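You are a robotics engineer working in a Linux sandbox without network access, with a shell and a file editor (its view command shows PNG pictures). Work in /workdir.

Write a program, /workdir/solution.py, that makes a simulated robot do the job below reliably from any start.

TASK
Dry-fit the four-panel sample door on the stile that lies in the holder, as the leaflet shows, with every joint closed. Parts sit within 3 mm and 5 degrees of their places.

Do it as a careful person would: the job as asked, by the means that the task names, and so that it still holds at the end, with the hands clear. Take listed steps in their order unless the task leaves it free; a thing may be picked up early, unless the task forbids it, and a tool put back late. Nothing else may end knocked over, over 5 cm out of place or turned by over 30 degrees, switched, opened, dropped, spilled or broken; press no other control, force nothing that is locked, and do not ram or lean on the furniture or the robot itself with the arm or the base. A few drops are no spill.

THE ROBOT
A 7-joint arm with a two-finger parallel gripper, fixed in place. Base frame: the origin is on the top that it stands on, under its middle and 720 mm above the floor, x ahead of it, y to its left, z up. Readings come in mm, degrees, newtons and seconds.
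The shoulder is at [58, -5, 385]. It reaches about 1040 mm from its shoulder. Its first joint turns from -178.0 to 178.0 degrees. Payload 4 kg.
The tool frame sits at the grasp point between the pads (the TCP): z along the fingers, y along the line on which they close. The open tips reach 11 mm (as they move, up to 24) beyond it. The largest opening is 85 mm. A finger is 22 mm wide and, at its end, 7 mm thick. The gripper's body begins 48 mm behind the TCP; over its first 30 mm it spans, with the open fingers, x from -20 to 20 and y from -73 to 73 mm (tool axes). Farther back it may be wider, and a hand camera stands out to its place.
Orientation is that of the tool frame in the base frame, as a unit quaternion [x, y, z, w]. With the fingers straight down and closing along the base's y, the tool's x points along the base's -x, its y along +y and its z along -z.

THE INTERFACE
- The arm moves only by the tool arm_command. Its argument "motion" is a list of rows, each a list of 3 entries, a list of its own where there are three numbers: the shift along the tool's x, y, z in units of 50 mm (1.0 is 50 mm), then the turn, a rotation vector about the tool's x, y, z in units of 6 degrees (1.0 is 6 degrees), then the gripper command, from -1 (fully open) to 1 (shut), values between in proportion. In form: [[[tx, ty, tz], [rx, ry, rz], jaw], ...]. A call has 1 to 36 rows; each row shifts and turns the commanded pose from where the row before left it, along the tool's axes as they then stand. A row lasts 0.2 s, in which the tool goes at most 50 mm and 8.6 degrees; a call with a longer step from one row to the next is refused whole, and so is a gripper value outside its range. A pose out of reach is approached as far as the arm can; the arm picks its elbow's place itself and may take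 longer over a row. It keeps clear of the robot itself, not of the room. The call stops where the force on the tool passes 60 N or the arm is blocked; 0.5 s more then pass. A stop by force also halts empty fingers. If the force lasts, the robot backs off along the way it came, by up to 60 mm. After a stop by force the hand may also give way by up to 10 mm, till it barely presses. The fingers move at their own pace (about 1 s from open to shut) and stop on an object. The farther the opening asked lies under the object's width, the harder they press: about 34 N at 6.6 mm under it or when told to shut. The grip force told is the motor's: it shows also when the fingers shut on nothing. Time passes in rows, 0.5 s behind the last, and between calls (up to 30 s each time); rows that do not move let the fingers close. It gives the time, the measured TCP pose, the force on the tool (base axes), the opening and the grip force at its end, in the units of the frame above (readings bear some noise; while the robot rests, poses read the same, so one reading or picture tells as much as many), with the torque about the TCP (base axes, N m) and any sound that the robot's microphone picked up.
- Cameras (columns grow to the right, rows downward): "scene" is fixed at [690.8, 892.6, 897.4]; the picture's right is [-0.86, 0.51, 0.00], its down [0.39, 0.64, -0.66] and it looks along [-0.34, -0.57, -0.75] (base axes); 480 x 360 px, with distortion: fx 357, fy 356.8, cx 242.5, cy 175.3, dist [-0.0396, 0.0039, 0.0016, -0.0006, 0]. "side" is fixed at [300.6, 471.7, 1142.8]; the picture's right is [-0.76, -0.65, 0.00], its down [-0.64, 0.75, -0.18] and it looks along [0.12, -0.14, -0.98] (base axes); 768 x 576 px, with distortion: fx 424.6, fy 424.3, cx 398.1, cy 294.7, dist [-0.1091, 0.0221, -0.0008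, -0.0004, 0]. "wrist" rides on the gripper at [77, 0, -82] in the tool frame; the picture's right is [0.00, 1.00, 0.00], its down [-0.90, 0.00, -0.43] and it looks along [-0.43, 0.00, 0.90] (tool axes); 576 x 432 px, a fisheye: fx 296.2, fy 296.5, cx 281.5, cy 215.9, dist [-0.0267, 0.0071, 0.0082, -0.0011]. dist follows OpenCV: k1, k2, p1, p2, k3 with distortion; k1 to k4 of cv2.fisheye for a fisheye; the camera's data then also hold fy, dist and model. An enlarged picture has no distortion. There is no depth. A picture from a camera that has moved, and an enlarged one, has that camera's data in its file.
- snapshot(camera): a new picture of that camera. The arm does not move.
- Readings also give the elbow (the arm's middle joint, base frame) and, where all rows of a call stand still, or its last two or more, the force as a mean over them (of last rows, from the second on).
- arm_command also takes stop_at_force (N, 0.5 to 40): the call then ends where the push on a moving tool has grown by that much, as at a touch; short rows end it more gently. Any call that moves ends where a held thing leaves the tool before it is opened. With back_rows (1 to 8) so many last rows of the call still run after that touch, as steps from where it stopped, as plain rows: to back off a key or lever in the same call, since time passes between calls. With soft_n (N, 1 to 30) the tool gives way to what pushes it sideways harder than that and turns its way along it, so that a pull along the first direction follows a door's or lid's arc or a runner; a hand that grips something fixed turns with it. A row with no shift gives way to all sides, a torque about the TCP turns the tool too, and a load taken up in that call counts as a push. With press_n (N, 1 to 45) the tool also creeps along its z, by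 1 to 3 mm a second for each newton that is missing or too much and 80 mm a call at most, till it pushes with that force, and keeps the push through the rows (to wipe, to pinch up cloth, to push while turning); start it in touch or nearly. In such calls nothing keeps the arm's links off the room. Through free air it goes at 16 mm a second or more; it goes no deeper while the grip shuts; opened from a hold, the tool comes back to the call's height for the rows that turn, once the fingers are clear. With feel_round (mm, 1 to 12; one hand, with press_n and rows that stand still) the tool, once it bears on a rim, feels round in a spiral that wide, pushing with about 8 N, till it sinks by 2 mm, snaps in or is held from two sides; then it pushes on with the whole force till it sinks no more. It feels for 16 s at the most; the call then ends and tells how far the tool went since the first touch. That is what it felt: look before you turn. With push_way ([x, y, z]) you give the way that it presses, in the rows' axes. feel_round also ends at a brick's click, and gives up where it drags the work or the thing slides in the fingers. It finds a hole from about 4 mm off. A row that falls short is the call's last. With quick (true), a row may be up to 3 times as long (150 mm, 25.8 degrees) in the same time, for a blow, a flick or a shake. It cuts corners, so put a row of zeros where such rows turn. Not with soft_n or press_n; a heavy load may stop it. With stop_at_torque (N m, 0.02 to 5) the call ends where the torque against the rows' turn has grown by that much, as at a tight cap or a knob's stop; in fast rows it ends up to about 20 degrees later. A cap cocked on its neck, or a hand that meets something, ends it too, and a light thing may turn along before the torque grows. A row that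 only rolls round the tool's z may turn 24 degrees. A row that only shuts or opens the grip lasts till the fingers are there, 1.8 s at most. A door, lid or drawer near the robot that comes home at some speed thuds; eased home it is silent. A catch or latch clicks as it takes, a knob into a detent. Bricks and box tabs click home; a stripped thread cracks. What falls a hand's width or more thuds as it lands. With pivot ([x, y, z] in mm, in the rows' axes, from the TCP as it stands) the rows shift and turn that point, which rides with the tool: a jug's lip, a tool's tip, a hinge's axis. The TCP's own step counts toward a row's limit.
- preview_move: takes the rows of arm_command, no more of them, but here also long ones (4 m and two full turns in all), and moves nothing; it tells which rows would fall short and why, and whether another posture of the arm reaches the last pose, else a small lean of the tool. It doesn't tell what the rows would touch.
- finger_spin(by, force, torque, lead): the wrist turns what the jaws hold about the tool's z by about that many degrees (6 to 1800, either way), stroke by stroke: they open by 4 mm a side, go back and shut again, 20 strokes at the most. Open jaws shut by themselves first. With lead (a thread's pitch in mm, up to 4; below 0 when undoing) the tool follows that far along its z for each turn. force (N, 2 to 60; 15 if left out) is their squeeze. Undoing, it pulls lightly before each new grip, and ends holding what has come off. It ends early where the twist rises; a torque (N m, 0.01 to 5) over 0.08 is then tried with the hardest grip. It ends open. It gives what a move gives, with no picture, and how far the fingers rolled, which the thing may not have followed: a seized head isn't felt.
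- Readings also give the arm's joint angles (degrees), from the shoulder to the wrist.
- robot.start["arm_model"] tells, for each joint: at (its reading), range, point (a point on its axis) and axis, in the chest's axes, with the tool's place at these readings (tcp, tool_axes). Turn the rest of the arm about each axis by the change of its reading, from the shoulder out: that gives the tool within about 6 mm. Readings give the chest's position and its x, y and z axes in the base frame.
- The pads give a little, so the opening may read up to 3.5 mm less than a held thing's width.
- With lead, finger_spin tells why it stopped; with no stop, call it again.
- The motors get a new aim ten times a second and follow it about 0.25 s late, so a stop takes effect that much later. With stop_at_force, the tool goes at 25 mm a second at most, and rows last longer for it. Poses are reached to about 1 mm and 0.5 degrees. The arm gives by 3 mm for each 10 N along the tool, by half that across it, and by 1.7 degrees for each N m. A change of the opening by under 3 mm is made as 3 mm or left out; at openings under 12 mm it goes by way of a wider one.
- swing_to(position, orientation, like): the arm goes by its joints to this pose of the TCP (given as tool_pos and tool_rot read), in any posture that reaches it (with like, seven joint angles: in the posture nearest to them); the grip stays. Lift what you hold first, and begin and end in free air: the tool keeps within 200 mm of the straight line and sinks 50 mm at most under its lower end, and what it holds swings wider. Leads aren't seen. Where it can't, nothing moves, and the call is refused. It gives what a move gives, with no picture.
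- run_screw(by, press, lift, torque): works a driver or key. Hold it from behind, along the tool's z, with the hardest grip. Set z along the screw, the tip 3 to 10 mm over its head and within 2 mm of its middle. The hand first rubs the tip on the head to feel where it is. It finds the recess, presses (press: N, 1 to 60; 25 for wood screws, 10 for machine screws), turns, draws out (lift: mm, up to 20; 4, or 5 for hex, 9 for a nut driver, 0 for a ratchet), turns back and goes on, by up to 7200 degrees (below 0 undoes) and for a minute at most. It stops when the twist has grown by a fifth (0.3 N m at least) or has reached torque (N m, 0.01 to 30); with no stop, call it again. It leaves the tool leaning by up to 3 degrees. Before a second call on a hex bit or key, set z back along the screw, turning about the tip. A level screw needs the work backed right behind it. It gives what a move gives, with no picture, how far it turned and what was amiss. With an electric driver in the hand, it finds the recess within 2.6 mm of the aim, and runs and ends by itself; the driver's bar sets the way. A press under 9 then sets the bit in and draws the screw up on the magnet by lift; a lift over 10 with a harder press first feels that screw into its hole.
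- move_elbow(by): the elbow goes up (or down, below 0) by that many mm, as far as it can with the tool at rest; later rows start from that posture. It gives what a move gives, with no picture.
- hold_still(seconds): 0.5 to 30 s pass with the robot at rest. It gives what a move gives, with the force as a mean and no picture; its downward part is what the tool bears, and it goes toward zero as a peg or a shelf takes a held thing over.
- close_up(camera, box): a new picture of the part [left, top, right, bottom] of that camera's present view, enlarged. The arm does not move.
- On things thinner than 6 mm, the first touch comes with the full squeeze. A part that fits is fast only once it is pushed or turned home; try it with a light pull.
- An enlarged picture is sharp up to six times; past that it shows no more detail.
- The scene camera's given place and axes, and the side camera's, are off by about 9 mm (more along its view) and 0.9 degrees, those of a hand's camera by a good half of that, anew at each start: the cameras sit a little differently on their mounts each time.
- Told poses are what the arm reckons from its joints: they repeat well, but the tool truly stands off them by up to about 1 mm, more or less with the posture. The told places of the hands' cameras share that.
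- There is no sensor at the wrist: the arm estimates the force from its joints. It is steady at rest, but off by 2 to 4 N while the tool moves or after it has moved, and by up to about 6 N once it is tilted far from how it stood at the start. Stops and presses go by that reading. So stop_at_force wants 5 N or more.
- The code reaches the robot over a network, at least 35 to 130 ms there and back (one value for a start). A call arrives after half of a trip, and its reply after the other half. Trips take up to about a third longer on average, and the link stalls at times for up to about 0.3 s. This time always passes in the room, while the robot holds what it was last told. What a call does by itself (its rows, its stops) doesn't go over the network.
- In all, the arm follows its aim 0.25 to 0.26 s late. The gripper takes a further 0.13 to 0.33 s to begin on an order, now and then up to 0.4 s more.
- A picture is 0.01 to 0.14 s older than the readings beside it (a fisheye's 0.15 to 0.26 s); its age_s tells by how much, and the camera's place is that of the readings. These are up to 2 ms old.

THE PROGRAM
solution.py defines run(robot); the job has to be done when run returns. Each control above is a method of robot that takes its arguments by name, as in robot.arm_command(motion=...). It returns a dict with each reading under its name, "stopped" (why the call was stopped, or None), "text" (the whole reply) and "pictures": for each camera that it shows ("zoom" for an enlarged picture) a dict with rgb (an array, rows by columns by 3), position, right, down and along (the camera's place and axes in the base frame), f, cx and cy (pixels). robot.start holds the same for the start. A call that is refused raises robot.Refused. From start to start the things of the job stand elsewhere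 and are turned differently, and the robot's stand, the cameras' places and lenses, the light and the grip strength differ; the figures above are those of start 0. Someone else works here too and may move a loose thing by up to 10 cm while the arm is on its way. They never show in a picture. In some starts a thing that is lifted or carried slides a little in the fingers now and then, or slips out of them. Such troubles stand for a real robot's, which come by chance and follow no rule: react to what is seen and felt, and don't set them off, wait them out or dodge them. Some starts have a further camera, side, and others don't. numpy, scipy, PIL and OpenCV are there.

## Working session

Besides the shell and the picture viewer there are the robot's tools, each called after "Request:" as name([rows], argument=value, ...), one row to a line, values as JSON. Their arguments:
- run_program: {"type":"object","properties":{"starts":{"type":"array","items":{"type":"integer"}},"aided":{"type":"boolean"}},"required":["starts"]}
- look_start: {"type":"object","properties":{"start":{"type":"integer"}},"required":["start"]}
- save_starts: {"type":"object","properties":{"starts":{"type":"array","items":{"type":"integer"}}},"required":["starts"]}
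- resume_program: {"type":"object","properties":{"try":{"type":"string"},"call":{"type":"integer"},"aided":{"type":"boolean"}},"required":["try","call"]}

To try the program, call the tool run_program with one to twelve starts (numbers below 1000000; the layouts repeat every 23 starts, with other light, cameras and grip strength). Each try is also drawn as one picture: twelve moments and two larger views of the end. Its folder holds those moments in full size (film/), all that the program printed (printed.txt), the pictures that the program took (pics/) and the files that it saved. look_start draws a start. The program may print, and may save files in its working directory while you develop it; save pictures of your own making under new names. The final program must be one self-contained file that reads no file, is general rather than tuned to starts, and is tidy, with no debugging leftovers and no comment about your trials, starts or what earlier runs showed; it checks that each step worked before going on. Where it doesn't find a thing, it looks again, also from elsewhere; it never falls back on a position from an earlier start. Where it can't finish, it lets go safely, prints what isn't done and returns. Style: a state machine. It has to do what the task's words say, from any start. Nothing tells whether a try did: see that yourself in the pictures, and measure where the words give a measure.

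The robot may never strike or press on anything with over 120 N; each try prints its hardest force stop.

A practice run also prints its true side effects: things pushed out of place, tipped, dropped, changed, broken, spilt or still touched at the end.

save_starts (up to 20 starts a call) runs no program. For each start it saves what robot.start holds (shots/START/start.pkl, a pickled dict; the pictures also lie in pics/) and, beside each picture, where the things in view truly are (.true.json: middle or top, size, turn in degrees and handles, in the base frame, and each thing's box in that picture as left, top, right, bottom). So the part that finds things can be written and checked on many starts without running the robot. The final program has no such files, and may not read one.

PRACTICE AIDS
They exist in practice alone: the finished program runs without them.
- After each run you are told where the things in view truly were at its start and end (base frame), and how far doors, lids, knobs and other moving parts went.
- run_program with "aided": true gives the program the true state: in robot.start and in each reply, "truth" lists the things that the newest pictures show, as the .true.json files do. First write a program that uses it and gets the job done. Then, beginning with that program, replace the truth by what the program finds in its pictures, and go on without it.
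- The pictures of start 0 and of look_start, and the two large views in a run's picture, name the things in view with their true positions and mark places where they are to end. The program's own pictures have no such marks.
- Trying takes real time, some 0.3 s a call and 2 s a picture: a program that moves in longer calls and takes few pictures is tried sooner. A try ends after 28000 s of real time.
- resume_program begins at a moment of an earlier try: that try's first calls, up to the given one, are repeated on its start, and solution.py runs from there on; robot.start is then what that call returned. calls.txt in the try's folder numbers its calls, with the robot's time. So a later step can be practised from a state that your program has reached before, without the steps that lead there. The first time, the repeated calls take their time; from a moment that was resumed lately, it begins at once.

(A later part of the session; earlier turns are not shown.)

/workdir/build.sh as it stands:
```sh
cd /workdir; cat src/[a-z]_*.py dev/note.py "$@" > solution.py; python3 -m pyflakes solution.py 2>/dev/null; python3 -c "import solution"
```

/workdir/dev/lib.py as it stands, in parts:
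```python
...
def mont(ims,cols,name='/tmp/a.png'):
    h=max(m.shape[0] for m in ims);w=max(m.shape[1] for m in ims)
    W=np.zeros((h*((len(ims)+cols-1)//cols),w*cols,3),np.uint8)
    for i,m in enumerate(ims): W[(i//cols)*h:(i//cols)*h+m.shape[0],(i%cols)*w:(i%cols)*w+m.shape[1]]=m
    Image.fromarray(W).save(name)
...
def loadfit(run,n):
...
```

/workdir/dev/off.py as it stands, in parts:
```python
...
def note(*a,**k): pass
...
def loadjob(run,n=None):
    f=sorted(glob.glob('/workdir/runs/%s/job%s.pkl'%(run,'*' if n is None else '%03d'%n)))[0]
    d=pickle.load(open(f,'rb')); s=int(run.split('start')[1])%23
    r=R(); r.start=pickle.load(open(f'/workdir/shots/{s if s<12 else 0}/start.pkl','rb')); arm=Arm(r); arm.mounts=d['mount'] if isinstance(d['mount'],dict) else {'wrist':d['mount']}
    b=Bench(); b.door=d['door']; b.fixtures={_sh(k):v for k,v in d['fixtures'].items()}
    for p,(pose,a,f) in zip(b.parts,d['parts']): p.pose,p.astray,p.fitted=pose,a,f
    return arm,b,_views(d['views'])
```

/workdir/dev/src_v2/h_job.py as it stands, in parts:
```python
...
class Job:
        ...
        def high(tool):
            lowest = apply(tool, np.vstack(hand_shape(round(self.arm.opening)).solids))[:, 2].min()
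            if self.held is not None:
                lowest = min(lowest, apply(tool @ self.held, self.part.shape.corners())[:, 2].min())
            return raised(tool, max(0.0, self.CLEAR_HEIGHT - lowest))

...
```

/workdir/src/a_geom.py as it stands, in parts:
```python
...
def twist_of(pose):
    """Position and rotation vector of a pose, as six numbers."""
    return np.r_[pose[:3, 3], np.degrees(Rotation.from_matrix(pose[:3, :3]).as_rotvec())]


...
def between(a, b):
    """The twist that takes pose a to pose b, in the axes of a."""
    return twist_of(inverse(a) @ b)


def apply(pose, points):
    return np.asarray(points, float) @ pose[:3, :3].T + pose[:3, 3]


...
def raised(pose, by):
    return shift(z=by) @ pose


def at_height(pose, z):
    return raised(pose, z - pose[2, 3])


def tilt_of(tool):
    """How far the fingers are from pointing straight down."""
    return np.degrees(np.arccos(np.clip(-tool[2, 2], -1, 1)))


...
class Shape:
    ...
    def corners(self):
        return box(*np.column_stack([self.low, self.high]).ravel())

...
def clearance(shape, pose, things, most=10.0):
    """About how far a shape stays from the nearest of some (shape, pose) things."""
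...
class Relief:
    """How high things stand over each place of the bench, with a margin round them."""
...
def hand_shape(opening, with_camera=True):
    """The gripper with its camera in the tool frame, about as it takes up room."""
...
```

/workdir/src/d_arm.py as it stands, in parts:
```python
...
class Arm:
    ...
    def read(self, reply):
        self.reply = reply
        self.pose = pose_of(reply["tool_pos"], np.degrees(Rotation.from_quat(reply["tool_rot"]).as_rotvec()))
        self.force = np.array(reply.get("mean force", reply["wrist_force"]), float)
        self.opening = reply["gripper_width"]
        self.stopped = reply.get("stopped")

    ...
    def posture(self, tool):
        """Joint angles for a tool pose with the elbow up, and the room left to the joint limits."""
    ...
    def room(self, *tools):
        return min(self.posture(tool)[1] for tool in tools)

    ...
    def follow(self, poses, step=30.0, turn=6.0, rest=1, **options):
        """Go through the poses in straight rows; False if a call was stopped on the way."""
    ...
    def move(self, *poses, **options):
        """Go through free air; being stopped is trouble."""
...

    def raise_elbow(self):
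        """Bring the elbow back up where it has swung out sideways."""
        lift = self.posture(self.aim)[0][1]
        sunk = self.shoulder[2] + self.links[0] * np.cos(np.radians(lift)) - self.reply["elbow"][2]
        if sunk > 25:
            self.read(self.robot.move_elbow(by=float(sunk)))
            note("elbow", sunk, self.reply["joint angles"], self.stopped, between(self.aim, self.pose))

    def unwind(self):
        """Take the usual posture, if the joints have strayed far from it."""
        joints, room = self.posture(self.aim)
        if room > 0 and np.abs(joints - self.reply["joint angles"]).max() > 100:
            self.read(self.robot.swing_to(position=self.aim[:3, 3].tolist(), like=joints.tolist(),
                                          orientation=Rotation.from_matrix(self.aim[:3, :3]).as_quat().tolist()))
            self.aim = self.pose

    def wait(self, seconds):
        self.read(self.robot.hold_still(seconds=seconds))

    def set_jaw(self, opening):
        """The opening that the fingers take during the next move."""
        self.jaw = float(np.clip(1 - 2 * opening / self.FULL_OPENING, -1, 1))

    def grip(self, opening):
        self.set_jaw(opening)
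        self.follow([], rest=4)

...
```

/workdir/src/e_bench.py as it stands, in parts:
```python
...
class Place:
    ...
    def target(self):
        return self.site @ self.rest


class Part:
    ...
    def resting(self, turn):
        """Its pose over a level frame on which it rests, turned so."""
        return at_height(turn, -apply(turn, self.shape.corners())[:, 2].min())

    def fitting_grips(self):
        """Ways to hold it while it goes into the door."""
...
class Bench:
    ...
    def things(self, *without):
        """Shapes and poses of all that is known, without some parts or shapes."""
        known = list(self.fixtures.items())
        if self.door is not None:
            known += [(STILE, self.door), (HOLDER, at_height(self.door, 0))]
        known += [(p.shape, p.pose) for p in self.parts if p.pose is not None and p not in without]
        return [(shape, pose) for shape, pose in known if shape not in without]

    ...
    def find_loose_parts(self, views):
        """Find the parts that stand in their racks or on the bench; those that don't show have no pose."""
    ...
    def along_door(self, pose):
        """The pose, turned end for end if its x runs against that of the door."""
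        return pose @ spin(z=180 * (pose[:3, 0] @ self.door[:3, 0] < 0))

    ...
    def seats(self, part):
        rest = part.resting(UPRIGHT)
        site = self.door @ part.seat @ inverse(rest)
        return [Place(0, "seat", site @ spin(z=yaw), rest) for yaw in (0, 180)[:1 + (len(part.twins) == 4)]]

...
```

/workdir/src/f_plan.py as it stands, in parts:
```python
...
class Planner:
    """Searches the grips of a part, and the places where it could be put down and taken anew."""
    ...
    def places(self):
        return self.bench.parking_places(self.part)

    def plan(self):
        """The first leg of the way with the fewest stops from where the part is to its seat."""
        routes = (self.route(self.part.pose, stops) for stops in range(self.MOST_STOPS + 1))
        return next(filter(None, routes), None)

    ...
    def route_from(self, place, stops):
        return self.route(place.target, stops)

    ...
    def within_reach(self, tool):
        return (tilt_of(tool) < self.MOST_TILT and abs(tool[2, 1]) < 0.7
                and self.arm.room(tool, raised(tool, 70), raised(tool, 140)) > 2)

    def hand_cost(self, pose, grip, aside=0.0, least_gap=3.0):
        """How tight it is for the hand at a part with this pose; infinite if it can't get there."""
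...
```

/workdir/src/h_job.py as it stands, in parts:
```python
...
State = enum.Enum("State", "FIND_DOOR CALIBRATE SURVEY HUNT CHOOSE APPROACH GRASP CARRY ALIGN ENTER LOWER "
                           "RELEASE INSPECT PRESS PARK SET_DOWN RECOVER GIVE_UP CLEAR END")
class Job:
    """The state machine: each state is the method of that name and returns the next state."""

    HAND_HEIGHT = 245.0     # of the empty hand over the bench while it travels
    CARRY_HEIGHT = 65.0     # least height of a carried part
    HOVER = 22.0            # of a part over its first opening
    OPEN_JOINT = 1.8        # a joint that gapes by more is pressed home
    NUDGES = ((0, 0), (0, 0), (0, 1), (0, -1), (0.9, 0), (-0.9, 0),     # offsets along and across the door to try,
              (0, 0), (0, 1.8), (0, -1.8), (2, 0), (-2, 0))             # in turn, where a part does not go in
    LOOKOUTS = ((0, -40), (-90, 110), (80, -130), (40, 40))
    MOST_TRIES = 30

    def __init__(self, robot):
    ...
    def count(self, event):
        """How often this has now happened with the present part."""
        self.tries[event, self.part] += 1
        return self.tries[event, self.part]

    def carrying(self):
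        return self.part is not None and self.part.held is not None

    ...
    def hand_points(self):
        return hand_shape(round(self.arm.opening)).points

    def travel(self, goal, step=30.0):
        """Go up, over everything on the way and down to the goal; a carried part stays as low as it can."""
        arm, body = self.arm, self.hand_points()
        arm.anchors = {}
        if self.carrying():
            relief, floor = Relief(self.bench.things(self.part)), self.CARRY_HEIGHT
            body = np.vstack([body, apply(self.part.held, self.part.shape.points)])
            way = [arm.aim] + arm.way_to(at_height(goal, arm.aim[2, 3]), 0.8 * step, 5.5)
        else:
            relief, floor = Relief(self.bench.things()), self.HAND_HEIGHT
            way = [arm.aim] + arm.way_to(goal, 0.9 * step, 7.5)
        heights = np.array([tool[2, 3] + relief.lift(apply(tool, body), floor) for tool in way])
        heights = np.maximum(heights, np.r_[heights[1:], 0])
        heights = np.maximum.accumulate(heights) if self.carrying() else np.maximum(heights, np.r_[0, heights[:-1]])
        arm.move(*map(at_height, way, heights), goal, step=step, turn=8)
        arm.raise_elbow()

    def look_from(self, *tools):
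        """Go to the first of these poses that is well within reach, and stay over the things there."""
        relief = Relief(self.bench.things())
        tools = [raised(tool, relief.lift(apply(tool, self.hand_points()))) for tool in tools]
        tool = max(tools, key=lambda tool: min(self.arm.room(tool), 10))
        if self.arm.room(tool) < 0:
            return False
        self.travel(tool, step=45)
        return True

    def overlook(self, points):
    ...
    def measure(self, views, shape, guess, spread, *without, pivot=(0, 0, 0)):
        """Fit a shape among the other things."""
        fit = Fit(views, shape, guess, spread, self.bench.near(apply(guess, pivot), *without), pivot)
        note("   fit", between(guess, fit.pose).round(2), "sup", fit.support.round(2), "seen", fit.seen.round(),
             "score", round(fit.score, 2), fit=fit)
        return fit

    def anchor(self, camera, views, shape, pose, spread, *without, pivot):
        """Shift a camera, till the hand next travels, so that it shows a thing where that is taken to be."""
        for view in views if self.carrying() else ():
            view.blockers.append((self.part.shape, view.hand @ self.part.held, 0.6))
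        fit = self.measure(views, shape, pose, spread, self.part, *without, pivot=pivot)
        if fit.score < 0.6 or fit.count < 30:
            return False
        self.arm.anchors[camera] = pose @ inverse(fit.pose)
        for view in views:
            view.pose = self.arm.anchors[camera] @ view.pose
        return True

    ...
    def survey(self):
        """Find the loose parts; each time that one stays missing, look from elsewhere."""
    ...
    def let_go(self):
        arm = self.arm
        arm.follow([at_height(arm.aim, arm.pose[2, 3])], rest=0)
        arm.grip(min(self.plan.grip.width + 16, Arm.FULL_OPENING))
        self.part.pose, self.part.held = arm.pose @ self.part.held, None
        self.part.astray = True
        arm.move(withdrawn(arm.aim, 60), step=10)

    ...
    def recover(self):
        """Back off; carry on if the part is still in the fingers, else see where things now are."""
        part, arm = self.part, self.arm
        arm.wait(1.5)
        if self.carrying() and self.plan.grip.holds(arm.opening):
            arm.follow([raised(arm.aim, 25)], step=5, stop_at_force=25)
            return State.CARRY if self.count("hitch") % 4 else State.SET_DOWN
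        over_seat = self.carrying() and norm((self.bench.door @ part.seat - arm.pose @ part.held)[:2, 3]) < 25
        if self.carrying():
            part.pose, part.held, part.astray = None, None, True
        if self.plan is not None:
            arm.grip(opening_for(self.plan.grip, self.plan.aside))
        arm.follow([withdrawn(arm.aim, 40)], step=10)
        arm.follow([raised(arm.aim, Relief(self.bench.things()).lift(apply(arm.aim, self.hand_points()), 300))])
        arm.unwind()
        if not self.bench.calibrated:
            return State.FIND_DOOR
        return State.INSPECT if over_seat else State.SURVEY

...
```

View /tmp/a.png

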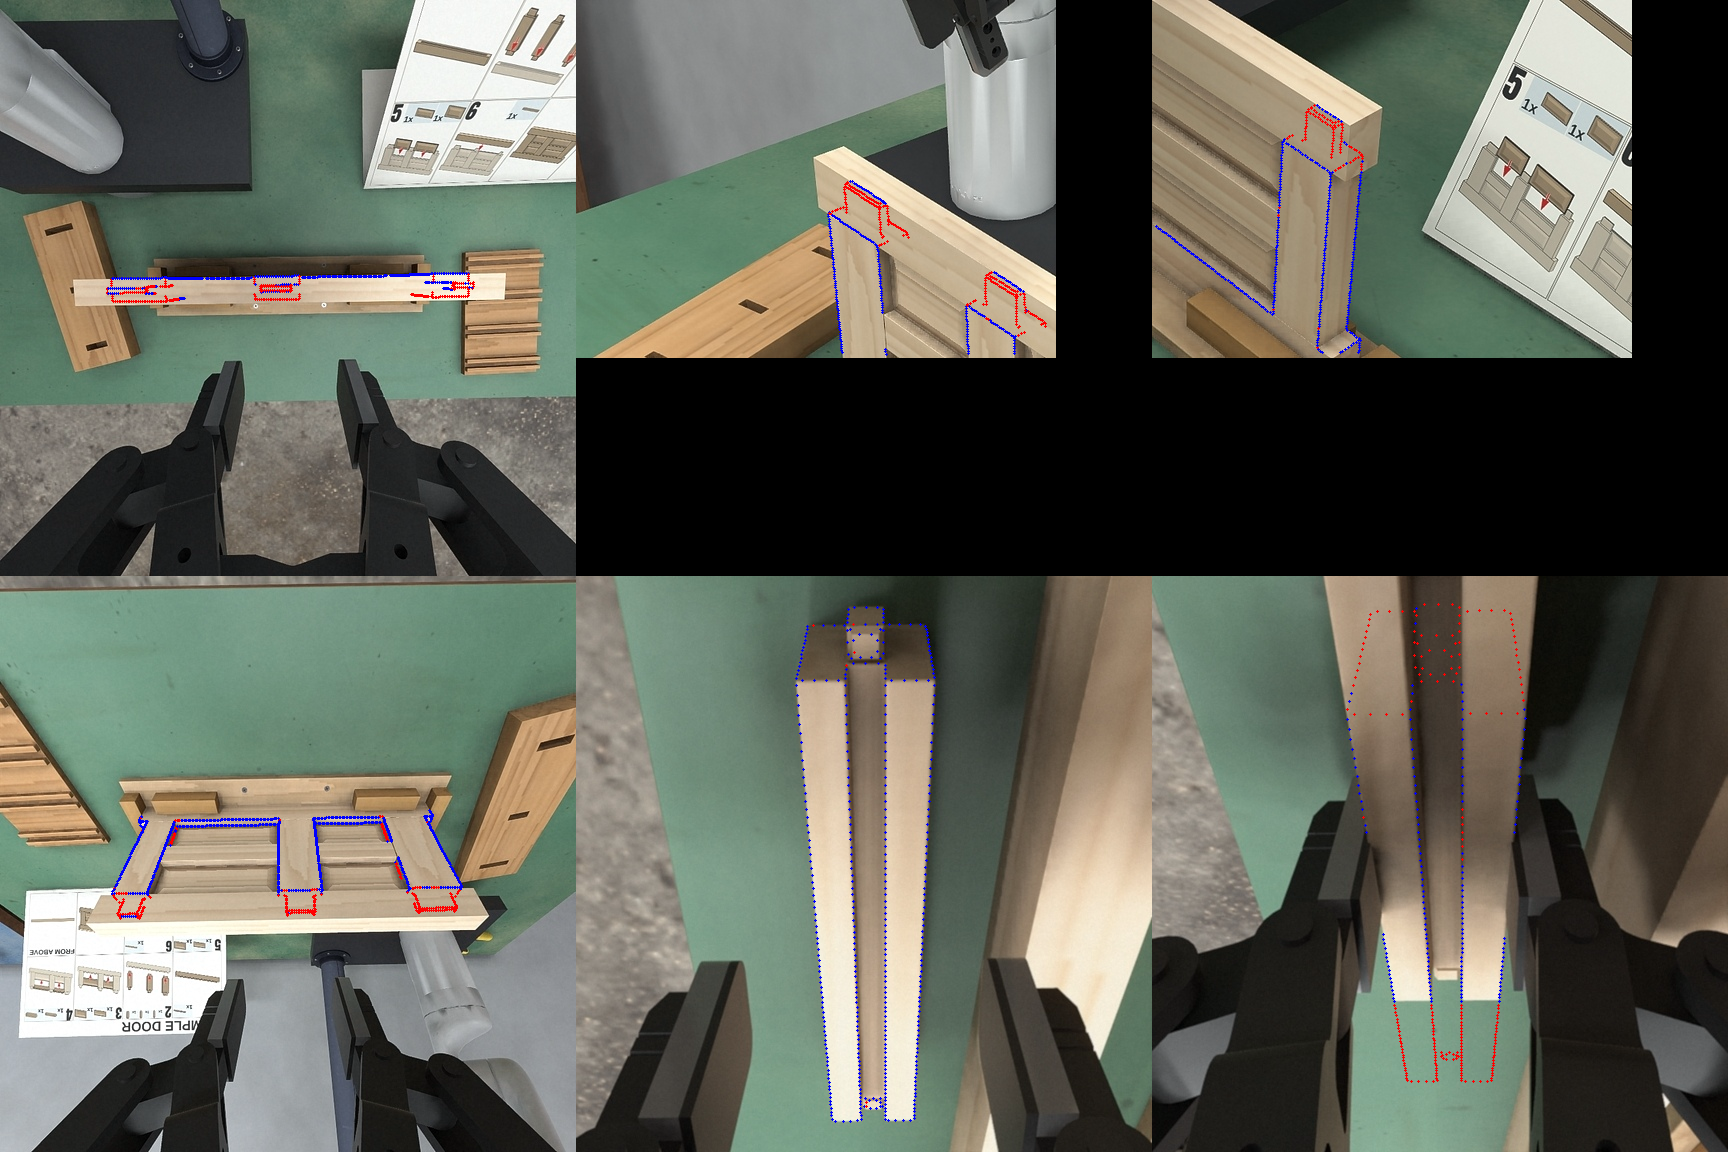

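```bash
cd /workdir && cat > dev/t32.py <<'E'
exec(open('/workdir/dev/off.py').read())
run,n,m=sys.argv[1],int(sys.argv[2]),int(sys.argv[3])
arm,b,V=loadjob(run,n)
keep=[(p.pose,p.astray) for p in b.parts]
b.find_loose_parts(V)
part=b.parts[-1]; part.pose=b.along_door(loadfit(run,m)['pose']); part.astray=True
print(part.pose)
pl=Planner(arm,b,part)
t=time.time()
print(len(pl.places),len(pl.all_grips))
for p in pl.places[::4]: print(p.kind,round(p.cost,1),twist_of(p.site)[[0,1,5]],twist_of(p.rest)[2:], 'route0', bool(pl.route_from(p,0)), [bool(pl.route_from(q,0)) for q in pl.places if q.site is p.site])
print(time.time()-t)
ok=[g for g in pl.all_grips if pl.hand_cost(part.pose,g,0,1)<np.inf]
print('grips ok',len(ok)); 
for g in ok[:40]: print(g.axis,twist_of(g.pose).round(),round(tilt_of(part.pose@g.pose)))
im=np.dstack([b.level*200,b.survey.bare*200,b.survey.bench*100]).astype(np.uint8)[::-1]
Image.fromarray(im).save('/tmp/a.png')
E
grep -n "^survey" runs/024_start10/log.txt; python3 dev/t32.py 024_start10 145 147 | cut -c1-180
```

```text
18:survey #13
472:survey #145
485:survey #148
498:survey #151
[[  0.03  -0.11  -0.99 390.9 ]
 [  1.     0.01   0.03 316.46]
 [  0.    -0.99   0.11  12.48]
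 [  0.     0.     0.     1.  ]]
164 768
spot 0.0 [115.82 434.17  90.  ] [ 0.  0. 90.  0.] route0 False [False, False, False, False]
spot 0.0 [115.82 434.17 120.  ] [ 0.  0. 90.  0.] route0 False [False, False, False, False]
spot 0.0 [115.82 434.17 150.  ] [ 0.  0. 90.  0.] route0 False [False, False, False, False]
spot 0.0 [ 115.82  434.17 -180.  ] [ 0.  0. 90.  0.] route0 False [False, False, False, False]
spot 0.0 [ 115.82  434.17 -150.  ] [ 0.  0. 90.  0.] route0 False [False, False, False, False]
spot 0.0 [ 115.82  434.17 -120.  ] [ 0.  0. 90.  0.] route0 False [False, False, False, False]
spot 0.0 [ 355.82 -273.83   90.  ] [ 0.  0. 90.  0.] route0 False [False, False, False, False]
spot 0.0 [ 355.82 -273.83  120.  ] [ 0.  0. 90.  0.] route0 False [False, False, False, False]
spot 0.0 [ 355.82 -273.83  150.  ] [ 0.  0. 90.  0.] route0 False [False, False, False, False]
spot 0.0 [ 355.82 -273.83 -180.  ] [ 0.  0. 90.  0.] route0 False [False, False, False, False]
spot 0.0 [ 355.82 -273.83 -150.  ] [ 0.  0. 90.  0.] route0 False [False, False, False, False]
spot 0.0 [ 355.82 -273.83 -120.  ] [ 0.  0. 90.  0.] route0 False [False, False, False, False]
spot 0.1 [ 91.82 446.17  90.  ] [0. 0. 0. 0.] route0 False [False, False, False, False]
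spot 0.6 [415.82  26.17  90.  ] [ 0.  0. 90.  0.] route0 False [False, False, False, False]
spot 0.7 [ 247.82 -321.83 -180.  ] [ 0.  0. 90.  0.] route0 False [False, False, False, False]
spot 0.7 [ 403.82   38.17 -180.  ] [ 0.  0. 90.  0.] route0 False [False, False, False, False]
spot 0.7 [ 403.82   38.17 -150.  ] [ 0.  0. 90.  0.] route0 False [False, False, False, False]
spot 0.8 [403.82  26.17 120.  ] [ 0.  0. 90.  0.] route0 False [False, False, False, False]
spot 0.8 [403.82  26.17 150.  ] [ 0.  0. 90.  0.] route0 False [False, False, False, False]
spot 0.8 [ 403.82   26.17 -120.  ] [ 0.  0. 90.  0.] route0 False [False, False, False, False]
spot 0.9 [ 247.82 -309.83   90.  ] [ 0.  0. 90.  0.] route0 False [False, False, False, False]
spot 0.9 [ 247.82 -309.83  120.  ] [ 0.  0. 90.  0.] route0 False [False, False, False, False]
spot 0.9 [ 247.82 -309.83  150.  ] [ 0.  0. 90.  0.] route0 False [False, False, False, False]
spot 0.9 [ 247.82 -309.83 -150.  ] [ 0.  0. 90.  0.] route0 False [False, False, False, False]
spot 0.9 [ 247.82 -309.83 -120.  ] [ 0.  0. 90.  0.] route0 False [False, False, False, False]
spot 1.1 [ 211.82 -321.83 -180.  ] [0. 0. 0. 0.] route0 False [False, False, False, False]
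spot 1.2 [ 91.82 446.17  90.  ] [ 0. 90.  0.  0.] route0 False [False, False, False, False]
spot 1.2 [ 211.82 -309.83 -180.  ] [ 0. 90.  0.  0.] route0 False [False, False, False, False]
spot 1.3 [151.82 338.17  90.  ] [0. 0. 0. 0.] route0 False [False, False, False, False]
spot 2.1 [ 91.82 566.17  90.  ] [0. 0. 0. 0.] route0 False [False, False, False, False]
spot 2.3 [151.82 350.17  90.  ] [ 0. 90.  0.  0.] route0 False [False, False, False, False]
spot 3.2 [ 91.82 566.17  90.  ] [ 0. 90.  0.  0.] route0 False [False, False, False, False]
spot 3.4 [ 151.82 -225.83 -180.  ] [0. 0. 0. 0.] route0 False [False, False, False, False]
spot 4.2 [451.82 146.17  90.  ] [0. 0. 0. 0.] route0 False [False, False, False, False]
spot 4.2 [  91.82 -333.83 -180.  ] [0. 0. 0. 0.] route0 False [False, False, False, False]
spot 4.7 [ 103.82 -333.83 -180.  ] [ 0. 90.  0.  0.] route0 False [False, False, False, False]
spot 4.9 [ 139.82 -225.83 -180.  ] [ 0. 90.  0.  0.] route0 False [False, False, False, False]
spot 5.3 [151.82 230.17  90.  ] [ 0. 90.  0.  0.] route0 False [False, False, False, False]
spot 5.4 [ 271.82 -249.83  150.  ] [0. 0. 0. 0.] route0 False [False, False, False, False]
spot 6.0 [ -16.18 -333.83 -180.  ] [ 0. 90.  0.  0.] route0 False [False, False, False, False]
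spot 6.6 [ -16.18  302.17 -180.  ] [0. 0. 0. 0.] route0 False [False, False, False, False]
0.48987865447998047
grips ok 40
2 [  0. -18.   0. -90.  -0.  -0.] 6
2 [  -0.  -18.   -0.   -0. -127. -127.] 6
2 [  0. -18.  -0.   0. 127. 127.] 6
2 [  0. -18.   0. -90.   0.   0.] 6
2 [ 35. -21.   0. -88. -24.  24.] 30
2 [  35.  -21.   -0.   30. -110. -110.] 30
2 [-35. -21.  -0.  30. 110. 110.] 31
2 [-35. -21.   0. -88.  24. -24.] 31
2 [  39.  -20.   -0.   42. -101. -101.] 45
2 [  6. -20.   0. -89. -12.  12.] 16
2 [   6.  -20.   -0.   16. -119. -119.] 16
2 [ -6. -20.  -0.  16. 119. 119.] 16
2 [ -6. -20.   0. -89.  12. -12.] 16
2 [ 30. -20.   0. -89. -12.  12.] 16
2 [  30.  -20.   -0.   16. -119. -119.] 16
2 [-30. -20.  -0.  16. 119. 119.] 16
2 [-30. -20.   0. -89.  12. -12.] 16
2 [  63.  -20.   -0.   42. -101. -101.] 45
2 [ 11. -21.   0. -88. -24.  24.] 30
2 [  11.  -21.   -0.   30. -110. -110.] 30
2 [-11. -21.  -0.  30. 110. 110.] 31
2 [-11. -21.   0. -88.  24. -24.] 31
2 [ 24. -18.   0. -90.  -0.  -0.] 6
2 [  24.  -18.   -0.   -0. -127. -127.] 6
2 [-24. -18.  -0.   0. 127. 127.] 6
2 [-24. -18.   0. -90.   0.   0.] 6
2 [ 59. -21.   0. -88. -24.  24.] 30
2 [  59.  -21.   -0.   30. -110. -110.] 30
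2 [-59. -21.  -0.  30. 110. 110.] 31
2 [-59. -21.   0. -88.  24. -24.] 31
2 [  15.  -20.   -0.   42. -101. -101.] 45
2 [ 54. -20.   0. -89. -12.  12.] 16
2 [  54.  -20.   -0.   16. -119. -119.] 16
2 [-54. -20.  -0.  16. 119. 119.] 16
2 [-54. -20.   0. -89.  12. -12.] 16
2 [ 18. -18.  -0.  49. -94. -94.] 55
2 [ 48. -18.   0. -90.  -0.  -0.] 6
2 [  48.  -18.   -0.   -0. -127. -127.] 6
2 [-48. -18.  -0.   0. 127. 127.] 6
2 [-48. -18.   0. -90.   0.   0.] 6
```

```bash
cd /workdir && cat > dev/t33.py <<'E'
exec(open('/workdir/dev/off.py').read())
run,n,m=sys.argv[1],int(sys.argv[2]),int(sys.argv[3])
arm,b,V=loadjob(run,n)
print({k.high.round().tolist().__str__():twist_of(v).round() for k,v in b.fixtures.items()})
b.find_loose_parts(V)
print({k.high.round().tolist().__str__():twist_of(v).round() for k,v in b.fixtures.items()})
part=b.parts[-1]; part.pose=b.along_door(loadfit(run,m)['pose']); part.astray=True
pl=Planner(arm,b,part)
for g in pl.fitting_grips[:6]:
    s=b.seats(part)[0]; tool=s.target@g.pose
    print(arm.room(raised(tool,54)),pl.within_reach(tool),pl.hand_cost(s.target,g),[round(clearance(hand_shape(42),tool,[t]),1) for t in pl.things])
im=np.dstack([b.level*200,b.survey.bare*200,b.survey.bench*100]).astype(np.uint8)[::-1]
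mont([v.rgb.astype(np.uint8) for v in V]+[im],3)
E
python3 dev/t33.py 024_start10 145 147 | cut -c1-280
```

```text
{'[125.0, 207.0, 100.0]': array([0., 0., 0., 0., 0., 0.]), '[210.0, 96.0, 265.0]': array([-65., 555.,   0.,   0.,  -0.,  89.]), '[50.0, 135.0, 34.0]': array([300., -98.,  -2.,  -0.,   0.,  75.]), '[65.0, 110.0, 20.0]': array([270., 665.,  -0.,   0.,   0.,  86.])}
{'[125.0, 207.0, 100.0]': array([0., 0., 0., 0., 0., 0.]), '[210.0, 96.0, 265.0]': array([-65., 555.,   0.,   0.,  -0.,  89.]), '[50.0, 135.0, 34.0]': array([301., -99.,  -2.,  -0.,   1.,  75.]), '[65.0, 110.0, 20.0]': array([271., 665.,  -1.,   0.,   0.,  86.])}
21.45185215405518 True 0.021261701447922124 [np.float64(10.0), np.float64(10.0), np.float64(10.0), np.float64(10.0), np.float64(10.0), np.float64(10.0), np.float64(10.0), np.float64(10.0), np.float64(10.0), np.float64(10.0), np.float64(10.0), np.float64(10.0), np.float64(10.0), n
21.45185215405518 True 0.02126170144791928 [np.float64(10.0), np.float64(10.0), np.float64(10.0), np.float64(10.0), np.float64(10.0), np.float64(10.0), np.float64(10.0), np.float64(10.0), np.float64(10.0), np.float64(10.0), np.float64(10.0), np.float64(10.0), np.float64(10.0), np
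16.767452678314278 True 1.9789660026607203 [np.float64(10.0), np.float64(10.0), np.float64(10.0), np.float64(10.0), np.float64(10.0), np.float64(10.0), np.float64(10.0), np.float64(10.0), np.float64(10.0), np.float64(10.0), np.float64(10.0), np.float64(10.0), np.float64(10.0), np
23.49368147084749 True 0.0 [np.float64(10.0), np.float64(10.0), np.float64(10.0), np.float64(10.0), np.float64(10.0), np.float64(10.0), np.float64(10.0), np.float64(10.0), np.float64(10.0), np.float64(10.0), np.float64(10.0), np.float64(10.0), np.float64(10.0), np.float64(10.0), 
28.680248458431112 True 0.0 [np.float64(10.0), np.float64(10.0), np.float64(10.0), np.float64(10.0), np.float64(10.0), np.float64(10.0), np.float64(10.0), np.float64(10.0), np.float64(10.0), np.float64(10.0), np.float64(10.0), np.float64(10.0), np.float64(10.0), np.float64(10.0),
16.038568279717005 True 2.292466647281326 [np.float64(10.0), np.float64(10.0), np.float64(10.0), np.float64(10.0), np.float64(10.0), np.float64(10.0), np.float64(10.0), np.float64(10.0), np.float64(10.0), np.float64(10.0), np.float64(10.0), np.float64(10.0), np.float64(10.0), np.
```

View /tmp/a.png

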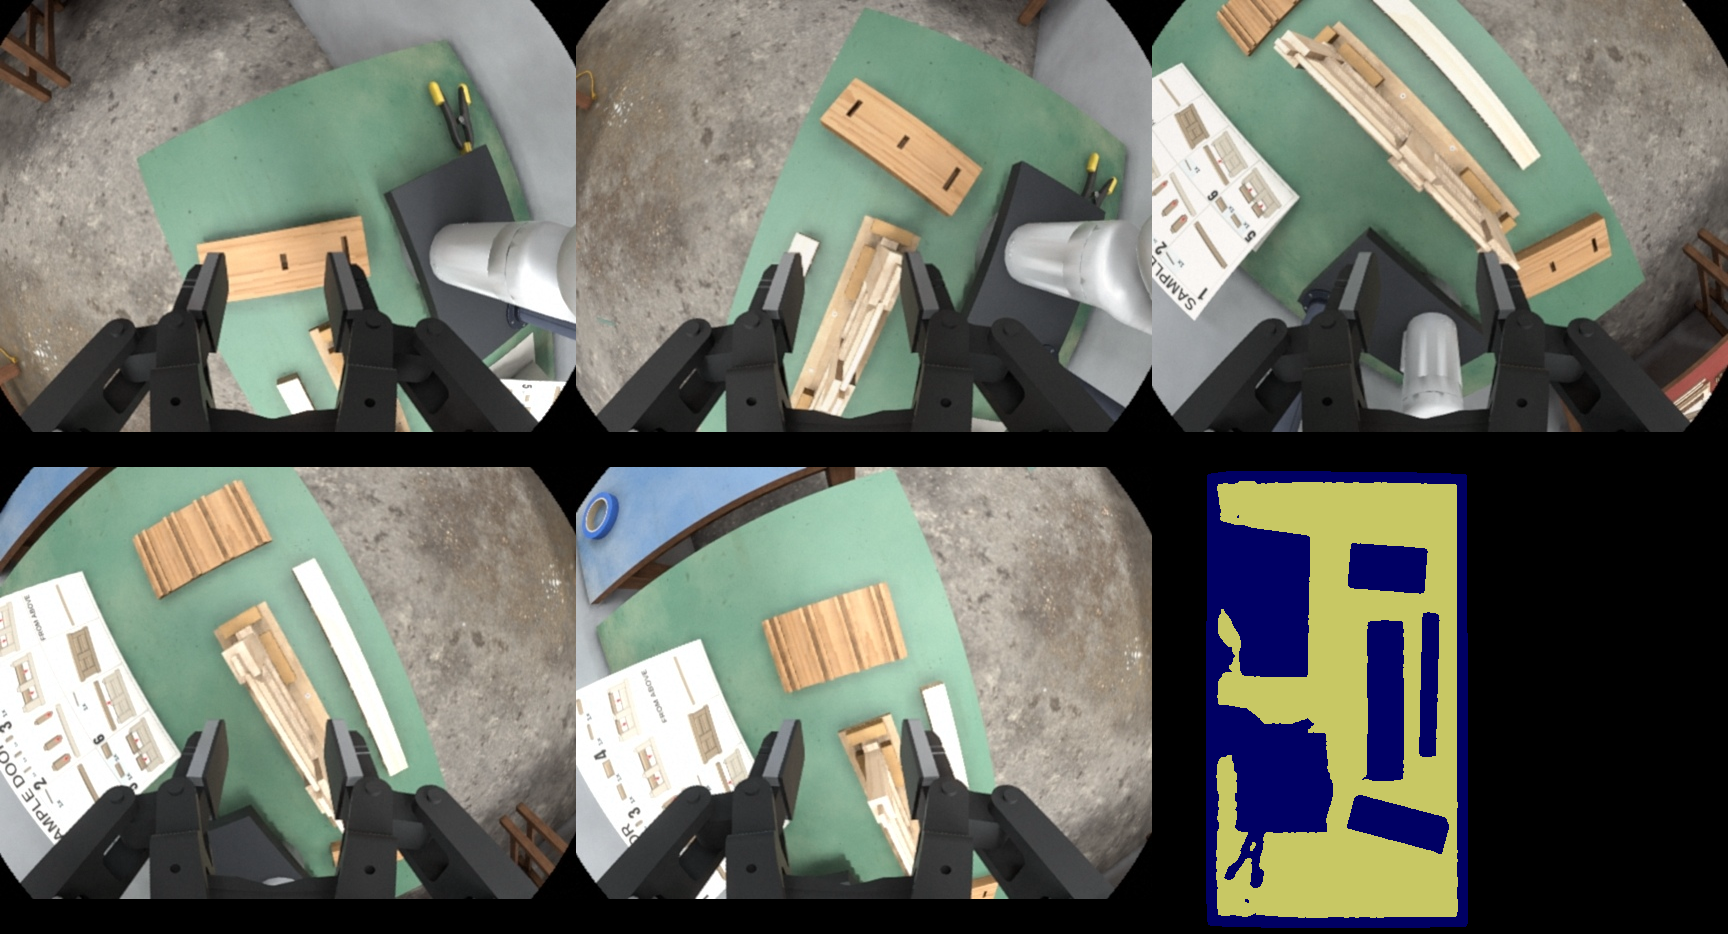

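```bash
cd /workdir && grep -l "left the tool\|slipped" runs/*/printed.txt; for r in 021_start3 024_start3 024_start10; do echo $r; grep -B3 "== RECOVER" runs/$r/log.txt | grep "==" | cut -c1-60 | head -6; grep "left the" runs/$r/printed.txt | cut -c1-70; done; grep -h "in hand" runs/024_start3/log.txt runs/024_start10/log.txt runs/023_start0/log.txt | awk '{print}' | tr -d '[]' | awk '{m=0; for(i=3;i<=8;i++){v=$i<0?-$i:$i; if(v>m)m=v}; if(m>2.5) print}' | head -40
```

```text
runs/014_start0/printed.txt
runs/017_start3/printed.txt
runs/021_start3/printed.txt
runs/024_start10/printed.txt
runs/024_start3/printed.txt
021_start3
== RECOVER short muntin (step 4) 360.3 [68.1, 62.5, 30.8, 79
== CARRY short panel (step 5) 553.3 [67.0, 67.8, 18.9, 48.8,
== RECOVER short panel (step 5) 555.2 [66.1, 53.5, 13.8, 69.
== CHOOSE short panel (step 5) 609.2 [72.4, 47.6, 21.3, 59.3
== SURVEY short panel (step 5) 609.2 [72.4, 47.6, 21.3, 59.3
== RECOVER short panel (step 5) 622.0 [14.6, -39.2, 27.2, 12
GRASP: the arm stopped short: stopped in row 8: the held thing left th
CARRY: the arm stopped short: stopped in row 7: the held thing left th
024_start3
== CARRY short muntin (step 4) 427.5 [61.1, 59.9, 17.1, 79.6
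== RECOVER short muntin (step 4) 428.6 [61.8, 54.7, 17.8, 84
== CARRY top stile (step 6) 733.4 [51.5, 49.0, 2.5, 106.8, 1
== RECOVER top stile (step 6) 734.7 [51.1, 37.5, 2.0, 105.4,
CARRY: the arm stopped short: stopped in row 3: the held thing left th
CARRY: the arm stopped short: stopped in row 4: the held thing left th
024_start10
== CARRY top stile (step 6) 654.8 [63.5, 52.2, 20.8, 100.1, 
== RECOVER top stile (step 6) 656.3 [66.8, 40.4, 25.4, 99.3,
CARRY: the arm stopped short: stopped in row 5: the held thing left th
   in hand  2.05 -0.08 -1.06 -0.19 -3.66  0.02
   in hand  2.18 -0.27 -2.17 -0.15 -3.91 -0.01
   in hand  1.77 -0.12 -0.89  0.06 -2.77 -0.09
   in hand  1.85  0.38 -0.26 -0.04 -2.62  0.05
   in hand  1.73 -0.15 -1.27 -0.02 -2.86  0.01
   in hand  1.05 -0.33 -7.11 -0.17 -7.51 -0.09
   in hand -1.95  0.04 -6.52 -0.02 -0.1  -0.05
   in hand -2.16  0.27 -6.48 -0.13  0.06 -0.02
   in hand -1.98  0.43 -6.59 -0.15  0.08 -0.02
   in hand  0.45 -0.1  -6.49 -0.18 -5.27  0.11
   in hand -0.68  0.08 -7.19 -0.2  -7.19 -0.1 
   in hand -0.56  0.06 -7.15 -0.14 -7.41 -0.07
   in hand  -0.26   1.   -11.14  -0.21   0.57  -0.03
   in hand  -0.1    0.64 -11.04   0.11   0.58   0.6 
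   in hand -0.5  -0.5  -0.94  0.12 -3.29  0.08
   in hand -0.51 -0.56 -2.31  0.17 -3.44 -0.01
   in hand -0.47 -0.7  -2.15  0.14 -3.44 -0.05
   in hand   0.15  -0.6  -10.16  -0.62  -0.44  -0.15
   in hand  -0.15  -0.86 -11.15  -0.72   0.14  -0.15
   in hand   0.15  -0.63 -11.02  -0.26   0.22  -0.25
   in hand -1.48  0.34  1.51  0.43  2.56 -0.06
   in hand -2.33  0.93  3.87  0.24  1.95 -0.33
```

```bash
cd /workdir && cat > dev/ed.py <<'E'
def rep(f,a,b,n=1):
    p='/workdir/src/'+[x for x in __import__('os').listdir('/workdir/src') if x.startswith(f+'_')][0]; s=open(p).read()
    assert s.count(a)>=1,(f,a)
    assert n!=1 or s.count(a)==1,('many',f,a)
    open(p,'w').write(s.replace(a,b))
def cut(f,a,b,new):
    p='/workdir/src/'+[x for x in __import__('os').listdir('/workdir/src') if x.startswith(f+'_')][0]; s=open(p).read()
    i=s.index(a); j=s.index(b,i) if b else len(s)
    open(p,'w').write(s[:i]+new+s[j:])
E
cp -r src dev/src_v4; python3 - <<'E'
exec(open('/workdir/dev/ed.py').read())
rep('e','return at_height(turn, -apply(turn, self.shape.corners())[:, 2].min())','return raised(turn, -apply(turn, self.shape.corners())[:, 2].min())')
cut('d','    def raise_elbow(self):','    def wait(self','''    def raise_elbow(self):
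        """Bring the elbow back up where it has swung out sideways."""
        lift = self.posture(self.aim)[0][1]
        sunk = self.shoulder[2] + self.links[0] * np.cos(np.radians(lift)) - self.reply["elbow"][2]
        if sunk > 25 and lift > 15:
            self.read(self.robot.move_elbow(by=float(sunk)))
            note("elbow", sunk, self.reply["joint angles"], self.stopped, between(self.aim, self.pose))

    def strayed(self):
        """Whether the joints are far from the usual posture."""
        joints, room = self.posture(self.aim)
        return room > 0 and (np.abs(joints - self.reply["joint angles"]) > np.repeat((60, 120), (3, 4))).any()

    def unwind(self):
        """Take the usual posture."""
        note("unwind", self.reply["joint angles"], self.posture(self.aim)[0])
        self.read(self.robot.swing_to(position=self.aim[:3, 3].tolist(), like=self.posture(self.aim)[0].tolist(),
                                      orientation=Rotation.from_matrix(self.aim[:3, :3]).as_quat().tolist()))
        note("unwound", self.reply["joint angles"], self.stopped, between(self.aim, self.pose))
        self.aim = self.pose

''')
rep('h','''        arm.move(*map(at_height, way, heights), goal, step=step, turn=8)
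        arm.raise_elbow()
''','''        arm.move(*map(at_height, way, heights), goal, step=step, turn=8)
        if arm.strayed() and not self.carrying():
            self.rise()
            arm.move(goal)
        arm.raise_elbow()

    def rise(self):
        """Take the empty hand up, well clear of everything, and the arm to its usual posture."""
        arm = self.arm
        arm.move(raised(arm.aim, Relief(self.bench.things()).lift(apply(arm.aim, self.hand_points()), self.CLEAR_HEIGHT)))
        if arm.strayed():
            arm.unwind()
''')
rep('h','''        arm.follow([raised(arm.aim, Relief(self.bench.things()).lift(apply(arm.aim, self.hand_points()), 300))])
        arm.unwind()
''','''        self.rise()
''')
rep('h','''        arm = self.arm
        arm.move(raised(arm.aim, Relief(self.bench.things()).lift(apply(arm.aim, self.hand_points()), 300)))
        return State.END''','''        self.rise()
        return State.END''')
rep('h','''    CARRY_HEIGHT =''','''    CLEAR_HEIGHT = 310.0    # and where it may swing freely
    CARRY_HEIGHT =''')
rep('h','''        for view in views if self.carrying() else ():
            view.blockers.append((self.part.shape, view.hand @ self.part.held, 0.6))
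        fit = self.measure(views, shape, pose, spread, self.part, *without, pivot=pivot)
''','''        if self.carrying():
            without += (self.part,)
            for view in views:
                view.blockers.append((self.part.shape, view.hand @ self.part.held, 0.6))
        fit = self.measure(views, shape, pose, spread, *without, pivot=pivot)
''')
E
cat > dev/t34.py <<'E'
exec(open('/workdir/dev/off.py').read())
def showplan(arm,b,part):
    t=time.time()
    for k in range(4):
        pl=Planner(arm,b,part); plan=pl.plan()
        if plan is None: print('none',time.time()-t); return
        print(round(plan.cost,1),'grip',plan.grip.axis,twist_of(plan.grip.pose).round(),'aside',plan.aside,plan.place.kind,twist_of(plan.place.target).round(),'tilts',round(tilt_of(plan.source@plan.grip.pose)),round(tilt_of(plan.place.target@plan.grip.pose)),'t %.1f'%(time.time()-t))
        if plan.place.kind=='seat': return
        part.pose=plan.place.target
if __name__=='__main__':
  for run,n,m in (('024_start10',145,147),('024_start3',196,198)):
    arm,b,V=loadjob(run,n)
    b.find_loose_parts(V)
    part=b.parts[-1]; part.pose=b.along_door(loadfit(run,m)['pose']); part.astray=True
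    print(part.pose)
    showplan(arm,b,part)
E
python3 dev/t34.py
```

```text
[[  0.03  -0.11  -0.99 390.9 ]
 [  1.     0.01   0.03 316.46]
 [  0.    -0.99   0.11  12.48]
 [  0.     0.     0.     1.  ]]
34.0 grip 2 [  15.  -20.   -0.   42. -101. -101.] aside 0 spot [ 356. -274.  212.  -69.  -69.  -69.] tilts 45 45 t 2.2
15.7 grip 1 [  12.   -0.   13.   -0. -150.   -0.] aside 0 seat [264. 270. 212.   0.   0.  90.] tilts 60 30 t 2.2
[[  0.    -0.34  -0.94 333.36]
 [  1.    -0.     0.   273.17]
 [ -0.    -0.94   0.34  18.35]
 [  0.     0.     0.     1.  ]]
33.5 grip 2 [  39.  -20.   -0.   42. -101. -101.] aside 0 spot [ 357. -275.  212.  -69.  -69.  -69.] tilts 48 45 t 2.5
15.7 grip 1 [  12.   -0.   13.   -0. -150.   -0.] aside 0 seat [265. 269. 212.  -0.   0.  90.] tilts 60 30 t 2.5
```

```bash
cd /workdir && cat > dev/x_drop.py <<'E'

import random as _random
class _Proxy:
    def __init__(s,robot): s.r=robot; s.row=None; s.open=0
    def __getattr__(s,k): return getattr(s.r,k)
    def arm_command(s,motion,**o):
        if s.row is None: return s.r.arm_command(motion=motion,**o)
        if s.row>=len(motion)-1 and len(motion)==36:
            s.row-=len(motion); s.row=max(s.row,0); return s.r.arm_command(motion=motion,**o)
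        k=min(s.row,len(motion)-1); s.row=None
        m=[list(r) for r in motion[:k+3]]
        for r in m[k:]: r[2]=s.open
        m+=[[[0,0,0],[0,0,0],s.open]]*3
        s.r.arm_command(motion=m)
        rep=dict(s.r.arm_command(motion=[[[0,0,0],[0,0,0],1.0]]*5)); rep['stopped']='INDUCED DROP at row %d'%k
        return rep
_carry=Job.carry
def _dcarry(self):
    R=self._rng; p=self.part
    if self.tries['induced',p]<DROP_MOST and R.random()<DROP_P.get(p.kind,0):
        self.tries['induced',p]+=1
        self.robot.row=R.choice(DROP_ROWS)
        self.robot.open=float(np.clip(1-2*(self.plan.grip.width+25)/85,-1,1))
        note('INDUCE',p.name,self.robot.row)
    return _carry(self)
Job.carry=_dcarry
def run(robot):
    j=Job(_Proxy(robot)); j._rng=_random.Random(int(abs(robot.start['pictures']['scene']['position'][0])*1000)+DROP_SEED); j.run()
E
cat > dev/drop.sh <<'E'
# usage: drop.sh "dict" most seed [rows]
cd /workdir
echo "DROP_P=$1; DROP_MOST=$2; DROP_SEED=$3; DROP_ROWS=${4:-(0,0,0,1,1,2,2,3,4,6,9,13)}" > /tmp/dropcfg.py
sh build.sh dev/x_drop.py /tmp/dropcfg.py
E
sh dev/drop.sh "dict(stile=1.0,muntin=1.0)" 1 1
```

```text
(no output)
```

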